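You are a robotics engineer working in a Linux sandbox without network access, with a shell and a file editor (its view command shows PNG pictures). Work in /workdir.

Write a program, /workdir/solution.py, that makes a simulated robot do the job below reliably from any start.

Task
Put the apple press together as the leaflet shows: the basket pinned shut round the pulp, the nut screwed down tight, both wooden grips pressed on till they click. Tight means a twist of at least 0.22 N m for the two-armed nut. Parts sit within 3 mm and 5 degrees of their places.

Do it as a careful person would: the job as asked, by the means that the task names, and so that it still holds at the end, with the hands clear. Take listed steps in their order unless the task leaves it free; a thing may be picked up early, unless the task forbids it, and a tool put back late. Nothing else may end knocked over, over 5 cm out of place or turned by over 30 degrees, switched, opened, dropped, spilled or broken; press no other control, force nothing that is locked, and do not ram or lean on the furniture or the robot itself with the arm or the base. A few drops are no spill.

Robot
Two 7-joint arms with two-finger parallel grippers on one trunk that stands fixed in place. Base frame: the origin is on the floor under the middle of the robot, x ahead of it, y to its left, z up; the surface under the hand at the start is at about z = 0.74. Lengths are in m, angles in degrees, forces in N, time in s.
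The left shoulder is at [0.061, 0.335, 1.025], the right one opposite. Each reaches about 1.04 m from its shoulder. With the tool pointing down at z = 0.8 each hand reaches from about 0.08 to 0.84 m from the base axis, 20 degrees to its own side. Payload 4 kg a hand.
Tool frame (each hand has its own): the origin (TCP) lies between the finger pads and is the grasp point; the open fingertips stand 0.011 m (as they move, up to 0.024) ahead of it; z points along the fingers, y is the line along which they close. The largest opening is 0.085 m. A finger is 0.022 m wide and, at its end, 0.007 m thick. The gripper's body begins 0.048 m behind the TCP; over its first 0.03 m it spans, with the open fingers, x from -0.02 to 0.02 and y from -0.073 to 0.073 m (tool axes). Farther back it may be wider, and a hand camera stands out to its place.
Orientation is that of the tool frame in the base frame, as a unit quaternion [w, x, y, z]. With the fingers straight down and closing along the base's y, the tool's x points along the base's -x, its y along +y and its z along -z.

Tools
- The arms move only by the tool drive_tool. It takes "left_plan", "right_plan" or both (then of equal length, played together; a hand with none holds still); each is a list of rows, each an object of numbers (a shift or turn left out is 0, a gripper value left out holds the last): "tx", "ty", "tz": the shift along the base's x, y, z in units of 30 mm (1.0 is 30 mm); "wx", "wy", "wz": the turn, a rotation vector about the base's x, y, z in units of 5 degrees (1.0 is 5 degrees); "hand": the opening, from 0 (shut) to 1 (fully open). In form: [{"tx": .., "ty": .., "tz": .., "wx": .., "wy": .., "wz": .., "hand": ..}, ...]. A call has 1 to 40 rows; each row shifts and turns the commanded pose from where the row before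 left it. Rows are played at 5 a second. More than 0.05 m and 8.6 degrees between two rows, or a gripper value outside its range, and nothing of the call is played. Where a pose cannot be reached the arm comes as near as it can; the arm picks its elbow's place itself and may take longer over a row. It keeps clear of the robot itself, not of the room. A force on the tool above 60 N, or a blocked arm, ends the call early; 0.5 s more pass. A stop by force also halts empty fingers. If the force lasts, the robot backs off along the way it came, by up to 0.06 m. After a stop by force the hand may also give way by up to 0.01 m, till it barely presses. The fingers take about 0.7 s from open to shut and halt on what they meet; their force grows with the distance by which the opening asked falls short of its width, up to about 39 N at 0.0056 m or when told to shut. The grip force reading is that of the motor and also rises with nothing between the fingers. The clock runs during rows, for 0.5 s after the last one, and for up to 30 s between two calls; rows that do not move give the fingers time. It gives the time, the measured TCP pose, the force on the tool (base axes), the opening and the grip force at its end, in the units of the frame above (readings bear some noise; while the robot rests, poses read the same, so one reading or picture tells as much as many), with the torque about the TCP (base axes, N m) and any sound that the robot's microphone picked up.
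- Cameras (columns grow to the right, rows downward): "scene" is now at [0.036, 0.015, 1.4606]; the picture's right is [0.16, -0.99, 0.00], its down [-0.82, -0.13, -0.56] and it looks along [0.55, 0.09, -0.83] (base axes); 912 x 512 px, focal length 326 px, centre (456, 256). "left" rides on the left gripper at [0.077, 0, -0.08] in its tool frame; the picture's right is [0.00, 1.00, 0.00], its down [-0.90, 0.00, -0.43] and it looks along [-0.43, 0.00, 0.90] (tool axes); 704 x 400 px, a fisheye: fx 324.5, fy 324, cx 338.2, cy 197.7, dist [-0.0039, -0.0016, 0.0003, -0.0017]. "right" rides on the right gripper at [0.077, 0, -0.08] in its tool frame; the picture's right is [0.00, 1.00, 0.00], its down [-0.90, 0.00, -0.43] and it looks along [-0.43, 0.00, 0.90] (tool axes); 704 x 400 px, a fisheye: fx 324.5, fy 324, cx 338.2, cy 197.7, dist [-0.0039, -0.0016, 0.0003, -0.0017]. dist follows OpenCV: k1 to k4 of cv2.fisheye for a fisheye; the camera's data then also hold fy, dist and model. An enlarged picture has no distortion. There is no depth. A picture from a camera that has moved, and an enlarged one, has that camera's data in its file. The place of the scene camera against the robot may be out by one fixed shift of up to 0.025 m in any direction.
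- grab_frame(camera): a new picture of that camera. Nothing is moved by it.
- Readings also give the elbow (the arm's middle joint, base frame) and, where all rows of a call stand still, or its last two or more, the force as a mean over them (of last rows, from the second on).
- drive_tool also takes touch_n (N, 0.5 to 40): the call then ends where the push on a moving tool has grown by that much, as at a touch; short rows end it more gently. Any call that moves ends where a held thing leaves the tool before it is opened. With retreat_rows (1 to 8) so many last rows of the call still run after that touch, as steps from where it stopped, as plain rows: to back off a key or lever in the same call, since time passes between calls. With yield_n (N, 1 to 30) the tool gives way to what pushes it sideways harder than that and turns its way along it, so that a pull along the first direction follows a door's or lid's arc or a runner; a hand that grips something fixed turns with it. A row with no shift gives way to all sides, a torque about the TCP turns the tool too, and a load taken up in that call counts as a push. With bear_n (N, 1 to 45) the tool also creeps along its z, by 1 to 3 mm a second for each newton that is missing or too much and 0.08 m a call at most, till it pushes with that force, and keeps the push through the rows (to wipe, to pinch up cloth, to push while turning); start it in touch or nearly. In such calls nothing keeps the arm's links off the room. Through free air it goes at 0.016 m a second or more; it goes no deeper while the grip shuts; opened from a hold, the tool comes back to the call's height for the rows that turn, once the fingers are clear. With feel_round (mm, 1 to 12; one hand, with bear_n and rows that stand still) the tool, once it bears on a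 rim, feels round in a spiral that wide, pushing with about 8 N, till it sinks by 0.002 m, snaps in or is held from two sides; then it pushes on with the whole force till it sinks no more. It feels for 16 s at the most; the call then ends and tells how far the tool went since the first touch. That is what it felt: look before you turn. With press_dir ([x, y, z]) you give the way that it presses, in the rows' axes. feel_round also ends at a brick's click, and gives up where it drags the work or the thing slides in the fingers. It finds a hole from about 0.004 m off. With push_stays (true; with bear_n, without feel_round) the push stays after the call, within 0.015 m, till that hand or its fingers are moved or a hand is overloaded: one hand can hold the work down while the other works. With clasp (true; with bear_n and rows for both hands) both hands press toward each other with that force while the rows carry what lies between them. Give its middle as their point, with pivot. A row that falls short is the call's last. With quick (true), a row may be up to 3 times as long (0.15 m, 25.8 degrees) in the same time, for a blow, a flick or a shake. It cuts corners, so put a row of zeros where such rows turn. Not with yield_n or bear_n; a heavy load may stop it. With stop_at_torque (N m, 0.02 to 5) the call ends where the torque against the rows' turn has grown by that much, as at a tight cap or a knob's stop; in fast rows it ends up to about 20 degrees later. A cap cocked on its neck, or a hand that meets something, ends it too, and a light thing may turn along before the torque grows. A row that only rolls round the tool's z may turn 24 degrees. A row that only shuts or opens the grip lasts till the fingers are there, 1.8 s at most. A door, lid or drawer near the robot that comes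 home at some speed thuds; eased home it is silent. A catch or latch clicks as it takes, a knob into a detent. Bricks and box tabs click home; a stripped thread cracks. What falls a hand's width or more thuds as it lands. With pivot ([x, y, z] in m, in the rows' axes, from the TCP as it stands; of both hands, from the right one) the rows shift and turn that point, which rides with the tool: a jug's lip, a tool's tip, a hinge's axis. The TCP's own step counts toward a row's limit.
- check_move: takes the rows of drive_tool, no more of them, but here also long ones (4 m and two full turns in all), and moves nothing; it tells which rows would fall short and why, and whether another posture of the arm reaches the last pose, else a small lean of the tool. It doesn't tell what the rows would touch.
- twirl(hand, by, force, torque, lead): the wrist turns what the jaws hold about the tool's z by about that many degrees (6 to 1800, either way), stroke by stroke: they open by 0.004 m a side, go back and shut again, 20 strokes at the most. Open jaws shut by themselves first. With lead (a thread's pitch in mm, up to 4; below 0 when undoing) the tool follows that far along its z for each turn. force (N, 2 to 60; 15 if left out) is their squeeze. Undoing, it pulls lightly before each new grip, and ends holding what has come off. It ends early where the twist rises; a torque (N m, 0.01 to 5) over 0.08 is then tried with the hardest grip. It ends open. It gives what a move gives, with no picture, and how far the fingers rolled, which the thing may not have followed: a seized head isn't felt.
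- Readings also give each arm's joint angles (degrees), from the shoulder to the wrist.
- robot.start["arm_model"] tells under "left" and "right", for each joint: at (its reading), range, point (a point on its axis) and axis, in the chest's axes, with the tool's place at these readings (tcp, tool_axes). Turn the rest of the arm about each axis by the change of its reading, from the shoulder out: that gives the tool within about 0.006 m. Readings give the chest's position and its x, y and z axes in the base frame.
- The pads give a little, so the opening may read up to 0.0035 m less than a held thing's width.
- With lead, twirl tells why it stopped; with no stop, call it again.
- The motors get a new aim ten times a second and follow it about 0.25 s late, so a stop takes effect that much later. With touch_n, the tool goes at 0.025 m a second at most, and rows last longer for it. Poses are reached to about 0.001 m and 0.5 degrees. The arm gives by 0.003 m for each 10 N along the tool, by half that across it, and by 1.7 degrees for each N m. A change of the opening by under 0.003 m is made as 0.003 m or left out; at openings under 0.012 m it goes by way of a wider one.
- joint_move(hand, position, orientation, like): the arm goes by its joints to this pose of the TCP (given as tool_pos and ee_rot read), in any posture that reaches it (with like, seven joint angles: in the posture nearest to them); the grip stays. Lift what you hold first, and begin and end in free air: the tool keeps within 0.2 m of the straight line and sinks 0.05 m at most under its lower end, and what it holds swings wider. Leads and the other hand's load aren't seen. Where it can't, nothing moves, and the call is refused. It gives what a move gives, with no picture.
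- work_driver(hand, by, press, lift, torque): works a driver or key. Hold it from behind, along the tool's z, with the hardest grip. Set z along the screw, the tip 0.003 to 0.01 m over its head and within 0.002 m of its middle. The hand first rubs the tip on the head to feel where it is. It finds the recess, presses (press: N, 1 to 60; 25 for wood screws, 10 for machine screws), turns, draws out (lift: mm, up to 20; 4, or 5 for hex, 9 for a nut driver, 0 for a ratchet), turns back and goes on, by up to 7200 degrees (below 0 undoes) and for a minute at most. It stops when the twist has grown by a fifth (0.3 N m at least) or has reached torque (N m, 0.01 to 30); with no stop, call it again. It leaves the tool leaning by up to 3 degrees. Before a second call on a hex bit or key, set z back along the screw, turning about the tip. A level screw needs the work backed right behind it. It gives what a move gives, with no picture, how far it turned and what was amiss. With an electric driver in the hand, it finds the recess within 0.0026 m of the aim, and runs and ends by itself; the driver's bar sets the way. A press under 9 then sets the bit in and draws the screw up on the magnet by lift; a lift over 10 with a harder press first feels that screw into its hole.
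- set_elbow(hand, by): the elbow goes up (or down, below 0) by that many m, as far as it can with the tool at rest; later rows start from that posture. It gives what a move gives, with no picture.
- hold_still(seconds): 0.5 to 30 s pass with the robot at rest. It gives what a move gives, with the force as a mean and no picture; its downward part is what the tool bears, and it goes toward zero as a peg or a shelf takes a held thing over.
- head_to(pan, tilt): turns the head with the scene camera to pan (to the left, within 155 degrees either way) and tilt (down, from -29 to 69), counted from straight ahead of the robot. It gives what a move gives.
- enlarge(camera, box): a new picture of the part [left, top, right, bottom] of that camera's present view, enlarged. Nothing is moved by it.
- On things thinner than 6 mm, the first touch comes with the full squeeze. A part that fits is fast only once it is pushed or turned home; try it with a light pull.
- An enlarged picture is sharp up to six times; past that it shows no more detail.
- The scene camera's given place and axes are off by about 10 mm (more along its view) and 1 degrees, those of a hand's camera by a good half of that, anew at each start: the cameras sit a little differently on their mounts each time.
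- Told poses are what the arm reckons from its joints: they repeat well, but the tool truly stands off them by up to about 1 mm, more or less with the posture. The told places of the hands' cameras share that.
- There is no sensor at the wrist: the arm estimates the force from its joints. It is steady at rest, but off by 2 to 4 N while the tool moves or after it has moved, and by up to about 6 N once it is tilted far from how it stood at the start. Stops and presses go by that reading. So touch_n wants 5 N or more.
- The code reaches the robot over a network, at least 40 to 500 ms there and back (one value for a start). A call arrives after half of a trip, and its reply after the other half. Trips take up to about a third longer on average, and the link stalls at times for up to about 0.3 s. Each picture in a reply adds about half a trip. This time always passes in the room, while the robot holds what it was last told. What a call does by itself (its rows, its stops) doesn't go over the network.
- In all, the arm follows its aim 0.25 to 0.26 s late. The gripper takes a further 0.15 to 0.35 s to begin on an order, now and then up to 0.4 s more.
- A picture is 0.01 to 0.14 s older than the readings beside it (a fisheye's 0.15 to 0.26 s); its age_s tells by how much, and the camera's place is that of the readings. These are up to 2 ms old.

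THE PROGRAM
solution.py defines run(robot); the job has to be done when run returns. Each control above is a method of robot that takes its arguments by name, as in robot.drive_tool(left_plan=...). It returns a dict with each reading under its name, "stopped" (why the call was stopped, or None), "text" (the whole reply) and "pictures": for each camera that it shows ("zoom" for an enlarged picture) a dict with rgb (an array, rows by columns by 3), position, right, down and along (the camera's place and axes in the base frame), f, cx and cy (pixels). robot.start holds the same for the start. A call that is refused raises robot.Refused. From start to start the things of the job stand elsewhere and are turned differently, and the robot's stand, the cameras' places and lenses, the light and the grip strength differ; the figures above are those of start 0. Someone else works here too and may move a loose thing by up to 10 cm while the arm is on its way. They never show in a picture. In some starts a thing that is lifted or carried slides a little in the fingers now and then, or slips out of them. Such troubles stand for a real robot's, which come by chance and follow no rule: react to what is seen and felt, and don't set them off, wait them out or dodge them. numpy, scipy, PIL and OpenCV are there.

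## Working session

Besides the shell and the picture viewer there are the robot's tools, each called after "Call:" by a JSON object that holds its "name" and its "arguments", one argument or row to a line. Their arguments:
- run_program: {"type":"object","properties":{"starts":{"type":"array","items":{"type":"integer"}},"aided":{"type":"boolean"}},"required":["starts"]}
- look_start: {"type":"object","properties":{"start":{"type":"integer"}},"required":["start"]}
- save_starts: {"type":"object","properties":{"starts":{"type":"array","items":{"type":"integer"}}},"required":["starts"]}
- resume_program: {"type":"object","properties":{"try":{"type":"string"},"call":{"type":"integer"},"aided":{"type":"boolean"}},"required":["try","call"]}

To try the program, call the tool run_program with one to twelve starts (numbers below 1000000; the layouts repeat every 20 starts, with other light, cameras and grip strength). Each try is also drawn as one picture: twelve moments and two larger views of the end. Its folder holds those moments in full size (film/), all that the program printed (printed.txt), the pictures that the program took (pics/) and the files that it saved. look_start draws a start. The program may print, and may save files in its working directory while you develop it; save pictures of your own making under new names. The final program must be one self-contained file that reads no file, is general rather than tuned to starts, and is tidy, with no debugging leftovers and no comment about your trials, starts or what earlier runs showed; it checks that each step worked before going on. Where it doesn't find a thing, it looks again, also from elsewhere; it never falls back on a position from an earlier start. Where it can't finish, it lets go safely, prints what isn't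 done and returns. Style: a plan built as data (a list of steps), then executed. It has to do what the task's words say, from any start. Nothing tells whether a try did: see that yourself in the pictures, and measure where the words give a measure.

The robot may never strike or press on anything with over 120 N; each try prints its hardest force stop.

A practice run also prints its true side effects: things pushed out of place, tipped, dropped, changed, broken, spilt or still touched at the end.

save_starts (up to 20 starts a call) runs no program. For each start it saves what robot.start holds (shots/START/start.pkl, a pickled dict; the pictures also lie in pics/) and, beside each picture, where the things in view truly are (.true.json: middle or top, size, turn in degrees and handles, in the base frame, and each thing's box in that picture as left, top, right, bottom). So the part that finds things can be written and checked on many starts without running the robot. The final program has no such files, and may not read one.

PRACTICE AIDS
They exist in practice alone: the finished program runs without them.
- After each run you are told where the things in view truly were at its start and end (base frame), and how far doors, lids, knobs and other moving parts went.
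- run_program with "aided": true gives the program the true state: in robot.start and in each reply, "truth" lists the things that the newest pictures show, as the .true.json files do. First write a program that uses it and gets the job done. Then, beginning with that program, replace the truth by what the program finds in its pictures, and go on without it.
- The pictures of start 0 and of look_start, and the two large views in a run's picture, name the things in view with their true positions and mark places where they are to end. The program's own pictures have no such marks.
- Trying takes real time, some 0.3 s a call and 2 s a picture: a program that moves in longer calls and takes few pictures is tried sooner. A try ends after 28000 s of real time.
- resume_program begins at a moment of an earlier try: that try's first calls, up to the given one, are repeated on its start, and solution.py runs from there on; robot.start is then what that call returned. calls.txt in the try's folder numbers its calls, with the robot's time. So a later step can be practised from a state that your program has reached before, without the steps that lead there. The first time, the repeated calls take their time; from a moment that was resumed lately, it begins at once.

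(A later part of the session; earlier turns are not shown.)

Call:
{"name": "run_program", "arguments": {
  "starts": [21,23,24,25,26,28,29,31,32,34,35,36],
  "aided": true
}}

```text
start 21: the program ran to its end; ended at 1470 s after 655 calls; force stops 0; side effects: none; picture: runs/024_start21/film.png
truly, at the start (base frame, m): iron press pan middle [0.433, 0.087, 0.83], turned -92.0 degrees; basket half with black eyes middle [0.586, 0.322, 0.783], turned -106.0 degrees; basket half with red eyes middle [0.359, 0.367, 0.783], turned 106.0 degrees; pressing disc middle [0.591, -0.088, 0.756], turned -90.0 degrees; thick steel washer middle [0.411, -0.263, 0.744], turned -121.0 degrees; brass-headed pin middle [0.47, 0.403, 0.771], turned -105.0 degrees; dark spacer block middle [0.454, -0.057, 0.747], turned -81.0 degrees; brass-headed pin middle [0.445, 0.514, 0.771], turned -105.0 degrees; dark spacer block middle [0.396, -0.136, 0.747], turned -78.0 degrees; two-armed nut middle [0.314, -0.128, 0.76], turned -82.0 degrees; wooden grip middle [0.649, -0.19, 0.761], turned -107.0 degrees; wooden grip middle [0.476, -0.255, 0.761], turned -65.0 degrees; pin holder middle [0.47, 0.403, 0.758], turned -105.0 degrees; leaflet middle [0.811, 0.092, 0.873], turned -76.0 degrees
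truly, at the end (base frame, m): iron press pan middle [0.433, 0.087, 0.83], turned -92.0 degrees; basket half with black eyes middle [0.474, 0.086, 0.813], turned -92.0 degrees; basket half with red eyes middle [0.419, 0.088, 0.813], turned 88.0 degrees; pressing disc middle [0.448, 0.087, 0.846], turned -57.0 degrees; thick steel washer middle [0.447, 0.087, 0.896], turned -127.0 degrees; brass-headed pin middle [0.444, 0.008, 0.838], turned 115.0 degrees; dark spacer block middle [0.446, 0.087, 0.869], turned 10.0 degrees; brass-headed pin middle [0.449, 0.166, 0.838], turned 140.0 degrees; dark spacer block middle [0.446, 0.087, 0.884], turned -61.0 degrees; two-armed nut middle [0.446, 0.086, 0.92], turned -167.0 degrees; wooden grip middle [0.396, 0.075, 0.941], turned 9.0 degrees; wooden grip middle [0.497, 0.098, 0.941], turned -3.0 degrees; pin holder middle [0.445, 0.514, 0.758], turned -105.0 degrees; pin holder middle [0.47, 0.403, 0.758], turned -105.0 degrees
Setback: the black-eyed half slipped out of the fingers.
Setback: the first pin slipped out of the fingers.
Setback: the disc slipped out of the fingers.
Setback: the first spacer slipped out of the fingers.
Setback: the washer slipped out of the fingers.
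Setback: the nut slipped out of the fingers.
Setback: the first grip slipped out of the fingers.
Setback: the second grip slipped out of the fingers.
The press is put together.

start 23: the program ran to its end; ended at 2001 s after 955 calls; force stops 0; side effects: none; picture: runs/024_start23/film.png
truly, at the start (base frame, m): iron press pan middle [0.537, 0.101, 0.83], turned -106.0 degrees; basket half with black eyes middle [0.517, 0.34, 0.783], turned -91.0 degrees; basket half with red eyes middle [0.352, 0.274, 0.783], turned 87.0 degrees; pressing disc middle [0.62, -0.103, 0.756], turned -109.0 degrees; thick steel washer middle [0.47, -0.239, 0.744], turned -57.0 degrees; brass-headed pin middle [0.412, 0.478, 0.771], turned -53.0 degrees; dark spacer block middle [0.489, -0.062, 0.747], turned -72.0 degrees; brass-headed pin middle [0.627, 0.366, 0.771], turned -85.0 degrees; dark spacer block middle [0.405, -0.107, 0.747], turned -68.0 degrees; two-armed nut middle [0.329, -0.134, 0.76], turned -93.0 degrees; wooden grip middle [0.54, -0.207, 0.761], turned -107.0 degrees; wooden grip middle [0.492, -0.167, 0.761], turned -54.0 degrees
truly, at the end (base frame, m): iron press pan middle [0.539, 0.103, 0.83], turned -112.0 degrees; basket half with black eyes middle [0.578, 0.089, 0.813], turned -112.0 degrees; basket half with red eyes middle [0.526, 0.109, 0.813], turned 69.0 degrees; pressing disc middle [0.552, 0.099, 0.846], turned -93.0 degrees; thick steel washer middle [0.553, 0.098, 0.896], turned -60.0 degrees; brass-headed pin middle [0.522, 0.025, 0.838], turned 170.0 degrees; dark spacer block middle [0.552, 0.099, 0.869], turned -23.0 degrees; brass-headed pin middle [0.581, 0.173, 0.838], turned -39.0 degrees; dark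 spacer block middle [0.553, 0.099, 0.884], turned -15.0 degrees; two-armed nut middle [0.552, 0.098, 0.92], turned -69.0 degrees; wooden grip middle [0.619, -0.081, 0.761], turned -12.0 degrees; wooden grip middle [0.57, 0.05, 0.941], turned 27.0 degrees; pin holder middle [0.412, 0.478, 0.758], turned -53.0 degrees
Setback: the black-eyed half slipped out of the fingers.
Setback: the fingers missed the red-eyed half.
Setback: the disc slipped out of the fingers.
Setback: the first spacer slipped out of the fingers.
Setback: the second spacer slipped out of the fingers.
Setback: the washer slipped out of the fingers.
Setback: the second grip slipped out of the fingers.
Setback: the fingers can't get at the second grip.
Setback: the fingers can't get at the second grip.
Setback: the fingers can't get at the second grip.
Setback: the fingers can't get at the second grip.
Setback: the fingers can't get at the second grip.
Not done: set the second grip on its stud; press the second grip home.

start 24: the program ran to its end; ended at 1245 s after 501 calls; force stops 0; side effects: none; picture: runs/024_start24/film.png
truly, at the start (base frame, m): iron press pan middle [0.517, 0.098, 0.83], turned -109.0 degrees; basket half with black eyes middle [0.655, 0.327, 0.783], turned -76.0 degrees; basket half with red eyes middle [0.474, 0.347, 0.783], turned 98.0 degrees; pressing disc middle [0.599, -0.111, 0.756], turned -85.0 degrees; thick steel washer middle [0.44, -0.236, 0.744], turned -82.0 degrees; brass-headed pin middle [0.35, 0.441, 0.771], turned -117.0 degrees; dark spacer block middle [0.334, -0.027, 0.747], turned -86.0 degrees; brass-headed pin middle [0.502, 0.508, 0.771], turned -120.0 degrees; dark spacer block middle [0.456, -0.162, 0.747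], turned -67.0 degrees; two-armed nut middle [0.369, -0.157, 0.76], turned -109.0 degrees; wooden grip middle [0.534, -0.236, 0.761], turned -101.0 degrees; wooden grip middle [0.537, -0.308, 0.761], turned -97.0 degrees
truly, at the end (base frame, m): iron press pan middle [0.517, 0.098, 0.83], turned -109.0 degrees; basket half with black eyes middle [0.556, 0.085, 0.813], turned -109.0 degrees; basket half with red eyes middle [0.503, 0.104, 0.813], turned 71.0 degrees; pressing disc middle [0.53, 0.094, 0.846], turned -144.0 degrees; thick steel washer middle [0.53, 0.094, 0.896], turned -72.0 degrees; brass-headed pin middle [0.504, 0.018, 0.838], turned 154.0 degrees; dark spacer block middle [0.53, 0.094, 0.884], turned -90.0 degrees; brass-headed pin middle [0.556, 0.17, 0.838], turned -79.0 degrees; dark spacer block middle [0.53, 0.094, 0.869], turned -89.0 degrees; two-armed nut middle [0.53, 0.093, 0.92], turned 148.0 degrees; wooden grip middle [0.574, 0.066, 0.941], turned -4.0 degrees; wooden grip middle [0.486, 0.121, 0.941], turned 24.0 degrees; pin holder middle [0.502, 0.508, 0.758], turned -120.0 degrees; pin holder middle [0.35, 0.441, 0.758], turned -117.0 degrees
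Setback: the red-eyed half slipped out of the fingers.
Setback: the first pin slipped out of the fingers.
Setback: the first spacer slipped out of the fingers.
Setback: the second spacer slipped out of the fingers.
The press is put together.

start 25: the program ran to its end; ended at 1414 s after 649 calls; force stops 0; side effects: none; picture: runs/024_start25/film.png
truly, at the start (base frame, m): iron press pan middle [0.508, 0.085, 0.83], turned -86.0 degrees; basket half with black eyes middle [0.58, 0.302, 0.783], turned -101.0 degrees; basket half with red eyes middle [0.381, 0.332, 0.783], turned 61.0 degrees; pressing disc middle [0.543, -0.143, 0.756], turned -90.0 degrees; thick steel washer middle [0.425, -0.266, 0.744], turned -86.0 degrees; brass-headed pin middle [0.369, 0.473, 0.771], turned -77.0 degrees; dark spacer block middle [0.442, -0.062, 0.747], turned -101.0 degrees; brass-headed pin middle [0.553, 0.504, 0.771], turned -109.0 degrees; dark spacer block middle [0.398, -0.149, 0.747], turned -76.0 degrees; two-armed nut middle [0.302, -0.066, 0.76], turned -99.0 degrees; wooden grip middle [0.667, -0.198, 0.761], turned -85.0 degrees; wooden grip middle [0.476, -0.243, 0.761], turned -122.0 degrees; leaflet middle [0.807, 0.191, 0.873], turned -104.0 degrees; pin holder middle [0.553, 0.504, 0.758], turned -109.0 degrees; pin holder middle [0.369, 0.473, 0.758], turned -77.0 degrees
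truly, at the end (base frame, m): iron press pan middle [0.508, 0.086, 0.83], turned -87.0 degrees; basket half with black eyes middle [0.549, 0.088, 0.813], turned -87.0 degrees; basket half with red eyes middle [0.493, 0.085, 0.813], turned 93.0 degrees; pressing disc middle [0.522, 0.087, 0.846], turned -163.0 degrees; thick steel washer middle [0.523, 0.087, 0.896], turned -59.0 degrees; brass-headed pin middle [0.516, 0.166, 0.838], turned -178.0 degrees; dark spacer block middle [0.522, 0.087, 0.869], turned -62.0 degrees; brass-headed pin middle [0.525, 0.006, 0.838], turned 145.0 degrees; dark spacer block middle [0.522, 0.086, 0.884], turned -71.0 degrees; two-armed nut middle [0.522, 0.086, 0.92], turned -58.0 degrees; wooden grip middle [0.549, 0.043, 0.941], turned -87.0 degrees; wooden grip middle [0.494, 0.13, 0.941], turned -29.0 degrees; pin holder middle [0.369, 0.473, 0.758], turned -77.0 degrees; pin holder middle [0.553, 0.504, 0.758], turned -109.0 degrees
Setback: the black-eyed half slipped out of the fingers.
Setback: the red-eyed half slipped out of the fingers.
Setback: the second pin slipped out of the fingers.
Setback: the disc slipped out of the fingers.
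Setback: the second spacer slipped out of the fingers.
Setback: the washer slipped out of the fingers.
Setback: the nut slipped out of the fingers.
Setback: the first grip slipped out of the fingers.
Setback: the right arm was stopped on its way.
The press is put together.

start 26: the program ran to its end; ended at 1298 s after 582 calls; force stops 0; side effects: none; picture: runs/024_start26/film.png
truly, at the start (base frame, m): iron press pan middle [0.444, 0.064, 0.83], turned -88.0 degrees; basket half with black eyes middle [0.567, 0.305, 0.783], turned -93.0 degrees; basket half with red eyes middle [0.34, 0.278, 0.783], turned 85.0 degrees; pressing disc middle [0.569, -0.127, 0.756], turned -109.0 degrees; thick steel washer middle [0.436, -0.218, 0.744], turned -108.0 degrees; brass-headed pin middle [0.484, 0.428, 0.771], turned -89.0 degrees; dark spacer block middle [0.441, -0.073, 0.747], turned -97.0 degrees; brass-headed pin middle [0.417, 0.501, 0.771], turned -104.0 degrees; dark spacer block middle [0.433, -0.149, 0.747], turned -101.0 degrees; two-armed nut middle [0.359, -0.168, 0.76], turned -85.0 degrees; wooden grip middle [0.589, -0.259, 0.761], turned -118.0 degrees; wooden grip middle [0.497, -0.302, 0.761], turned -111.0 degrees
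truly, at the end (base frame, m): iron press pan middle [0.444, 0.064, 0.83], turned -88.0 degrees; basket half with black eyes middle [0.485, 0.065, 0.813], turned -89.0 degrees; basket half with red eyes middle [0.429, 0.063, 0.813], turned 91.0 degrees; pressing disc middle [0.458, 0.065, 0.846], turned -17.0 degrees; thick steel washer middle [0.458, 0.064, 0.896], turned -133.0 degrees; brass-headed pin middle [0.458, -0.016, 0.838], turned 167.0 degrees; dark spacer block middle [0.458, 0.064, 0.884], turned -83.0 degrees; brass-headed pin middle [0.455, 0.144, 0.838], turned -153.0 degrees; dark spacer block middle [0.458, 0.065, 0.869], turned -84.0 degrees; two-armed nut middle [0.457, 0.064, 0.92], turned -160.0 degrees; wooden grip middle [0.408, 0.047, 0.941], turned -85.0 degrees; wooden grip middle [0.506, 0.082, 0.941], turned -53.0 degrees; pin holder middle [0.417, 0.501, 0.758], turned -104.0 degrees; pin holder middle [0.484, 0.429, 0.758], turned -89.0 degrees
Setback: the red-eyed half slipped out of the fingers.
Setback: the second pin slipped out of the fingers.
Setback: the disc slipped out of the fingers.
Setback: the second spacer isn't where it was.
Setback: the second spacer slipped out of the fingers.
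Setback: the fingers missed the washer.
Setback: the washer slipped out of the fingers.
Setback: the first grip slipped out of the fingers.
Setback: the second grip slipped out of the fingers.
The press is put together.

start 28: the program ran to its end; ended at 1220 s after 501 calls; force stops 0; side effects: none; picture: runs/024_start28/film.png
truly, at the start (base frame, m): iron press pan middle [0.47, 0.122, 0.83], turned -91.0 degrees; basket half with black eyes middle [0.591, 0.351, 0.783], turned -86.0 degrees; basket half with red eyes middle [0.372, 0.319, 0.783], turned 95.0 degrees; pressing disc middle [0.545, -0.09, 0.756], turned -88.0 degrees; thick steel washer middle [0.419, -0.211, 0.744], turned -90.0 degrees; brass-headed pin middle [0.465, 0.526, 0.771], turned -121.0 degrees; dark spacer block middle [0.415, -0.062, 0.747], turned -74.0 degrees; brass-headed pin middle [0.553, 0.511, 0.771], turned -111.0 degrees; dark spacer block middle [0.435, -0.149, 0.747], turned -92.0 degrees; two-armed nut middle [0.293, -0.126, 0.76], turned -88.0 degrees; wooden grip middle [0.485, -0.275, 0.761], turned -105.0 degrees; wooden grip middle [0.548, -0.21, 0.761], turned -72.0 degrees
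truly, at the end (base frame, m): iron press pan middle [0.47, 0.123, 0.83], turned -95.0 degrees; basket half with black eyes middle [0.511, 0.119, 0.813], turned -95.0 degrees; basket half with red eyes middle [0.455, 0.122, 0.813], turned 85.0 degrees; pressing disc middle [0.484, 0.121, 0.846], turned -160.0 degrees; thick steel washer middle [0.484, 0.122, 0.896], turned -53.0 degrees; brass-headed pin middle [0.49, 0.2, 0.838], turned -164.0 degrees; dark spacer block middle [0.484, 0.121, 0.884], turned -60.0 degrees; brass-headed pin middle [0.476, 0.041, 0.838], turned 119.0 degrees; dark spacer block middle [0.483, 0.122, 0.869], turned -74.0 degrees; two-armed nut middle [0.484, 0.122, 0.92], turned 157.0 degrees; wooden grip middle [0.531, 0.101, 0.941], turned -144.0 degrees; wooden grip middle [0.436, 0.142, 0.941], turned 30.0 degrees; pin holder middle [0.465, 0.526, 0.758], turned -121.0 degrees; pin holder middle [0.553, 0.511, 0.758], turned -111.0 degrees
Setback: the first pin slipped out of the fingers.
Setback: the second pin slipped out of the fingers.
Setback: the first spacer slipped out of the fingers.
Setback: the first grip slipped out of the fingers.
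The press is put together.

start 29: the program ran to its end; ended at 1556 s after 635 calls; force stops 0; side effects: none; picture: runs/024_start29/film.png
truly, at the start (base frame, m): iron press pan middle [0.479, 0.092, 0.83], turned -83.0 degrees; basket half with black eyes middle [0.601, 0.352, 0.783], turned -79.0 degrees; basket half with red eyes middle [0.4, 0.339, 0.783], turned 51.0 degrees; pressing disc middle [0.582, -0.123, 0.756], turned -91.0 degrees; thick steel washer middle [0.343, -0.214, 0.744], turned -110.0 degrees; brass-headed pin middle [0.372, 0.516, 0.771], turned -103.0 degrees; dark spacer block middle [0.39, -0.068, 0.747], turned -85.0 degrees; brass-headed pin middle [0.645, 0.509, 0.771], turned -74.0 degrees; dark spacer block middle [0.462, -0.159, 0.747], turned -106.0 degrees; two-armed nut middle [0.3, -0.022, 0.76], turned -97.0 degrees; wooden grip middle [0.551, -0.229, 0.761], turned -121.0 degrees; wooden grip middle [0.548, -0.288, 0.761], turned -88.0 degrees
truly, at the end (base frame, m): iron press pan middle [0.479, 0.092, 0.83], turned -85.0 degrees; basket half with black eyes middle [0.52, 0.097, 0.813], turned -85.0 degrees; basket half with red eyes middle [0.465, 0.092, 0.813], turned 95.0 degrees; pressing disc middle [0.493, 0.093, 0.846], turned -62.0 degrees; thick steel washer middle [0.493, 0.093, 0.896], turned -139.0 degrees; brass-headed pin middle [0.486, 0.174, 0.838], turned -142.0 degrees; dark spacer block middle [0.494, 0.094, 0.884], turned -93.0 degrees; brass-headed pin middle [0.5, 0.014, 0.838], turned 164.0 degrees; dark spacer block middle [0.493, 0.093, 0.869], turned -97.0 degrees; two-armed nut middle [0.493, 0.093, 0.92], turned 124.0 degrees; wooden grip middle [0.522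, 0.05, 0.941], turned -145.0 degrees; wooden grip middle [0.463, 0.136, 0.941], turned -97.0 degrees; pin holder middle [0.372, 0.516, 0.758], turned -103.0 degrees; pin holder middle [0.645, 0.509, 0.758], turned -74.0 degrees
Setback: the black-eyed half slipped out of the fingers.
Setback: the first pin slipped out of the fingers.
Setback: the second pin slipped out of the fingers.
Setback: the disc slipped out of the fingers.
Setback: the first spacer slipped out of the fingers.
Setback: the washer slipped out of the fingers.
Setback: the nut slipped out of the fingers.
Setback: the first grip slipped out of the fingers.
Setback: the second grip slipped out of the fingers.
The press is put together.

start 31: the program ran to its end; ended at 1433 s after 594 calls; force stops 0; side effects: none; picture: runs/024_start31/film.png
truly, at the start (base frame, m): iron press pan middle [0.436, 0.118, 0.83], turned -79.0 degrees; basket half with black eyes middle [0.582, 0.336, 0.783], turned -103.0 degrees; basket half with red eyes middle [0.458, 0.346, 0.783], turned 85.0 degrees; pressing disc middle [0.569, -0.135, 0.756], turned -99.0 degrees; thick steel washer middle [0.445, -0.23, 0.744], turned -90.0 degrees; brass-headed pin middle [0.355, 0.468, 0.771], turned -115.0 degrees; dark spacer block middle [0.459, -0.049, 0.747], turned -88.0 degrees; brass-headed pin middle [0.638, 0.489, 0.771], turned -88.0 degrees; dark spacer block middle [0.459, -0.123, 0.747], turned -84.0 degrees; two-armed nut middle [0.36, -0.114, 0.76], turned -90.0 degrees; wooden grip middle [0.676, -0.177, 0.761], turned -129.0 degrees; wooden grip middle [0.59, -0.247, 0.761], turned -94.0 degrees; leaflet middle [0.785, 0.088, 0.873], turned -100.0 degrees; pin holder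 middle [0.355, 0.468, 0.758], turned -115.0 degrees; pin holder middle [0.638, 0.489, 0.758], turned -88.0 degrees
truly, at the end (base frame, m): iron press pan middle [0.436, 0.118, 0.83], turned -80.0 degrees; basket half with black eyes middle [0.477, 0.125, 0.813], turned -79.0 degrees; basket half with red eyes middle [0.421, 0.115, 0.813], turned 100.0 degrees; pressing disc middle [0.449, 0.121, 0.846], turned 22.0 degrees; thick steel washer middle [0.45, 0.121, 0.896], turned -64.0 degrees; brass-headed pin middle [0.468, 0.023, 0.747], turned 29.0 degrees; dark spacer block middle [0.449, 0.121, 0.884], turned -86.0 degrees; brass-headed pin middle [0.434, 0.199, 0.838], turned -138.0 degrees; dark spacer block middle [0.449, 0.121, 0.869], turned -87.0 degrees; two-armed nut middle [0.449, 0.121, 0.92], turned -170.0 degrees; wooden grip middle [0.398, 0.111, 0.941], turned -156.0 degrees; wooden grip middle [0.501, 0.13, 0.941], turned -53.0 degrees; pin holder middle [0.355, 0.468, 0.758], turned -115.0 degrees; pin holder middle [0.638, 0.489, 0.758], turned -88.0 degrees
Setback: the black-eyed half slipped out of the fingers.
Setback: the red-eyed half slipped out of the fingers.
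Setback: the first pin slipped out of the fingers.
Setback: the second pin slipped out of the fingers.
Setback: the first spacer slipped out of the fingers.
Setback: the nut slipped out of the fingers.
Setback: the first grip slipped out of the fingers.
Setback: the second grip slipped out of the fingers.
The press is put together.

start 32: the program ran to its end; ended at 1099 s after 384 calls; force stops 0; side effects: press front on the floor; picture: runs/024_start32/film.png
truly, at the start (base frame, m): iron press pan middle [0.45, 0.098, 0.83], turned -91.0 degrees; basket half with black eyes middle [0.65, 0.337, 0.783], turned -64.0 degrees; basket half with red eyes middle [0.338, 0.332, 0.783], turned 88.0 degrees; pressing disc middle [0.552, -0.118, 0.756], turned -98.0 degrees; thick steel washer middle [0.383, -0.207, 0.744], turned -56.0 degrees; brass-headed pin middle [0.532, 0.386, 0.771], turned -84.0 degrees; dark spacer block middle [0.381, -0.04, 0.747], turned -86.0 degrees; brass-headed pin middle [0.669, 0.489, 0.771], turned -83.0 degrees; dark spacer block middle [0.444, -0.127, 0.747], turned -85.0 degrees; two-armed nut middle [0.305, -0.1, 0.76], turned -76.0 degrees; wooden grip middle [0.531, -0.237, 0.761], turned -86.0 degrees; wooden grip middle [0.554, -0.33, 0.761], turned -53.0 degrees; pin holder middle [0.532, 0.386, 0.758], turned -84.0 degrees
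truly, at the end (base frame, m): iron press pan middle [0.45, 0.098, 0.83], turned -91.0 degrees; basket half with black eyes middle [0.492, 0.097, 0.813], turned -91.0 degrees; basket half with red eyes middle [0.833, 0.51, 0.035], turned -123.0 degrees; pressing disc middle [0.552, -0.118, 0.756], turned -98.0 degrees; thick steel washer middle [0.383, -0.207, 0.744], turned -56.0 degrees; brass-headed pin middle [0.532, 0.386, 0.771], turned -84.0 degrees; dark spacer block middle [0.381, -0.04, 0.747], turned -86.0 degrees; brass-headed pin middle [0.669, 0.489, 0.771], turned -83.0 degrees; dark spacer block middle [0.444, -0.127, 0.747], turned -85.0 degrees; two-armed nut middle [0.305, -0.1, 0.76], turned -76.0 degrees; wooden grip middle [0.531, -0.237, 0.761], turned -86.0 degrees; wooden grip middle [0.554, -0.33, 0.761], turned -53.0 degrees; pin holder middle [0.532, 0.386, 0.758], turned -84.0 degrees
Setback: the black-eyed half slipped out of the fingers.
Setback: the red-eyed half slipped out of the fingers.
Setback: the red-eyed half is nowhere to be seen.
Setback: the red-eyed half is nowhere to be seen.
Setback: the red-eyed half is nowhere to be seen.
Setback: the red-eyed half is nowhere to be seen.
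Setback: the red-eyed half is nowhere to be seen.
Not done: set the red-eyed half at the spout; pin one side of the basket; pin the other side of the basket; lay the disc on the pulp; put on the first spacer; put on the second spacer; put on the washer; set the nut on the thread; screw the nut down tight; set the first grip on its stud; press the first grip home; set the second grip on its stud; press the second grip home.

start 34: the program ran to its end; ended at 1395 s after 647 calls; force stops 0; side effects: none; picture: runs/024_start34/film.png
truly, at the start (base frame, m): iron press pan middle [0.491, 0.072, 0.83], turned -95.0 degrees; basket half with black eyes middle [0.606, 0.346, 0.783], turned -72.0 degrees; basket half with red eyes middle [0.365, 0.347, 0.783], turned 90.0 degrees; pressing disc middle [0.57, -0.136, 0.756], turned -82.0 degrees; thick steel washer middle [0.464, -0.28, 0.744], turned -53.0 degrees; brass-headed pin middle [0.458, 0.375, 0.771], turned -71.0 degrees; dark spacer block middle [0.437, -0.077, 0.747], turned -98.0 degrees; brass-headed pin middle [0.475, 0.515, 0.771], turned -76.0 degrees; dark spacer block middle [0.447, -0.175, 0.747], turned -88.0 degrees; two-armed nut middle [0.333, -0.114, 0.76], turned -99.0 degrees; wooden grip middle [0.53, -0.228, 0.761], turned -110.0 degrees; wooden grip middle [0.636, -0.31, 0.761], turned -112.0 degrees; pin holder middle [0.458, 0.375, 0.758], turned -71.0 degrees; leaflet middle [0.826, 0.112, 0.873], turned -87.0 degrees; pin holder middle [0.475, 0.515, 0.758], turned -76.0 degrees
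truly, at the end (base frame, m): iron press pan middle [0.465, 0.144, 0.83], turned -99.0 degrees; basket half with black eyes middle [0.507, 0.137, 0.813], turned -99.0 degrees; basket half with red eyes middle [0.451, 0.146, 0.813], turned 81.0 degrees; pressing disc middle [0.479, 0.142, 0.846], turned -128.0 degrees; thick steel washer middle [0.479, 0.142, 0.896], turned 35.0 degrees; brass-headed pin middle [0.491, 0.22, 0.838], turned -171.0 degrees; dark spacer block middle [0.479, 0.142, 0.884], turned -85.0 degrees; brass-headed pin middle [0.466, 0.062, 0.838], turned 160.0 degrees; dark spacer block middle [0.48, 0.142, 0.869], turned 26.0 degrees; two-armed nut middle [0.479, 0.142, 0.92], turned -54.0 degrees; wooden grip middle [0.448, 0.184, 0.941], turned 171.0 degrees; wooden grip middle [0.509, 0.1, 0.941], turned 128.0 degrees; pin holder middle [0.475, 0.515, 0.758], turned -76.0 degrees; pin holder middle [0.458, 0.375, 0.758], turned -71.0 degrees
Setback: the pictures of the right camera don't agree on the pan.
Setback: the red-eyed half slipped out of the fingers.
Setback: the left arm was stopped on its way.
Setback: the disc slipped out of the fingers.
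Setback: the first spacer slipped out of the fingers.
Setback: the washer slipped out of the fingers.
Setback: the nut slipped out of the fingers.
Setback: the first grip slipped out of the fingers.
Setback: the second grip slipped out of the fingers.
The press is put together.

start 35: the program ran to its end; ended at 1182 s after 521 calls; force stops 0; side effects: none; picture: runs/024_start35/film.png
truly, at the start (base frame, m): iron press pan middle [0.476, 0.099, 0.83], turned -117.0 degrees; basket half with black eyes middle [0.547, 0.337, 0.783], turned -81.0 degrees; basket half with red eyes middle [0.345, 0.354, 0.783], turned 89.0 degrees; pressing disc middle [0.604, -0.111, 0.756], turned -98.0 degrees; thick steel washer middle [0.371, -0.138, 0.744], turned -90.0 degrees; brass-headed pin middle [0.357, 0.516, 0.771], turned -73.0 degrees; dark spacer block middle [0.451, -0.081, 0.747], turned -83.0 degrees; brass-headed pin middle [0.448, 0.446, 0.771], turned -104.0 degrees; dark spacer block middle [0.476, -0.191, 0.747], turned -71.0 degrees; two-armed nut middle [0.294, -0.027, 0.76], turned -86.0 degrees; wooden grip middle [0.48, -0.269, 0.761], turned -121.0 degrees; wooden grip middle [0.632, -0.267, 0.761], turned -99.0 degrees; pin holder middle [0.448, 0.446, 0.758], turned -104.0 degrees
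truly, at the end (base frame, m): iron press pan middle [0.477, 0.1, 0.83], turned -123.0 degrees; basket half with black eyes middle [0.512, 0.077, 0.813], turned -124.0 degrees; basket half with red eyes middle [0.465, 0.108, 0.813], turned 57.0 degrees; pressing disc middle [0.489, 0.092, 0.846], turned -110.0 degrees; thick steel washer middle [0.489, 0.093, 0.896], turned -59.0 degrees; brass-headed pin middle [0.532, 0.159, 0.838], turned -122.0 degrees; dark spacer block middle [0.489, 0.093, 0.884], turned -67.0 degrees; brass-headed pin middle [0.445, 0.026, 0.838], turned 120.0 degrees; dark spacer block middle [0.488, 0.093, 0.869], turned -75.0 degrees; two-armed nut middle [0.488, 0.092, 0.92], turned -156.0 degrees; wooden grip middle [0.441, 0.071, 0.941], turned -53.0 degrees; wooden grip middle [0.536, 0.113, 0.941], turned 15.0 degrees; pin holder middle [0.357, 0.519, 0.758], turned -72.0 degrees; pin holder middle [0.448, 0.446, 0.758], turned -104.0 degrees
Setback: the second pin slipped out of the fingers.
Setback: the disc slipped out of the fingers.
Setback: the washer slipped out of the fingers.
Setback: the first grip slipped out of the fingers.
Setback: the second grip slipped out of the fingers.
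The press is put together.

start 36: the program ran to its end; ended at 1525 s after 671 calls; force stops 0; side effects: none; picture: runs/024_start36/film.png
truly, at the start (base frame, m): iron press pan middle [0.507, 0.12, 0.83], turned -92.0 degrees; basket half with black eyes middle [0.538, 0.33, 0.783], turned -96.0 degrees; basket half with red eyes middle [0.395, 0.342, 0.783], turned 76.0 degrees; pressing disc middle [0.567, -0.127, 0.756], turned -88.0 degrees; thick steel washer middle [0.374, -0.199, 0.744], turned -98.0 degrees; brass-headed pin middle [0.459, 0.505, 0.771], turned -101.0 degrees; dark spacer block middle [0.415, -0.024, 0.747], turned -119.0 degrees; brass-headed pin middle [0.592, 0.519, 0.771], turned -128.0 degrees; dark spacer block middle [0.45, -0.196, 0.747], turned -117.0 degrees; two-armed nut middle [0.302, -0.022, 0.76], turned -96.0 degrees; wooden grip middle [0.594, -0.23, 0.761], turned -114.0 degrees; wooden grip middle [0.584, -0.293, 0.761], turned -107.0 degrees; leaflet middle [0.768, 0.003, 0.873], turned -89.0 degrees
truly, at the end (base frame, m): iron press pan middle [0.508, 0.123, 0.83], turned -99.0 degrees; basket half with black eyes middle [0.548, 0.118, 0.813], turned -99.0 degrees; basket half with red eyes middle [0.494, 0.127, 0.813], turned 81.0 degrees; pressing disc middle [0.522, 0.122, 0.846], turned -69.0 degrees; thick steel washer middle [0.521, 0.121, 0.896], turned -92.0 degrees; brass-headed pin middle [0.508, 0.044, 0.838], turned 92.0 degrees; dark spacer block middle [0.521, 0.12, 0.884], turned -32.0 degrees; brass-headed pin middle [0.534, 0.201, 0.838], turned 149.0 degrees; dark spacer block middle [0.521, 0.121, 0.869], turned -83.0 degrees; two-armed nut middle [0.521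, 0.121, 0.92], turned -72.0 degrees; wooden grip middle [0.504, 0.17, 0.941], turned -130.0 degrees; wooden grip middle [0.537, 0.072, 0.941], turned -114.0 degrees; pin holder middle [0.459, 0.505, 0.758], turned -101.0 degrees; pin holder middle [0.592, 0.519, 0.758], turned -128.0 degrees
Setback: the black-eyed half slipped out of the fingers.
Setback: the black-eyed half slipped out of the fingers.
Setback: the black-eyed half slipped out of the fingers.
Setback: the first pin slipped out of the fingers.
Setback: the second pin slipped out of the fingers.
Setback: the disc slipped out of the fingers.
Setback: the second spacer slipped out of the fingers.
Setback: the second grip slipped out of the fingers.
Setback: the second grip slipped out of the fingers.
Setback: the fingers can't get at the second grip.
The press is put together.
```

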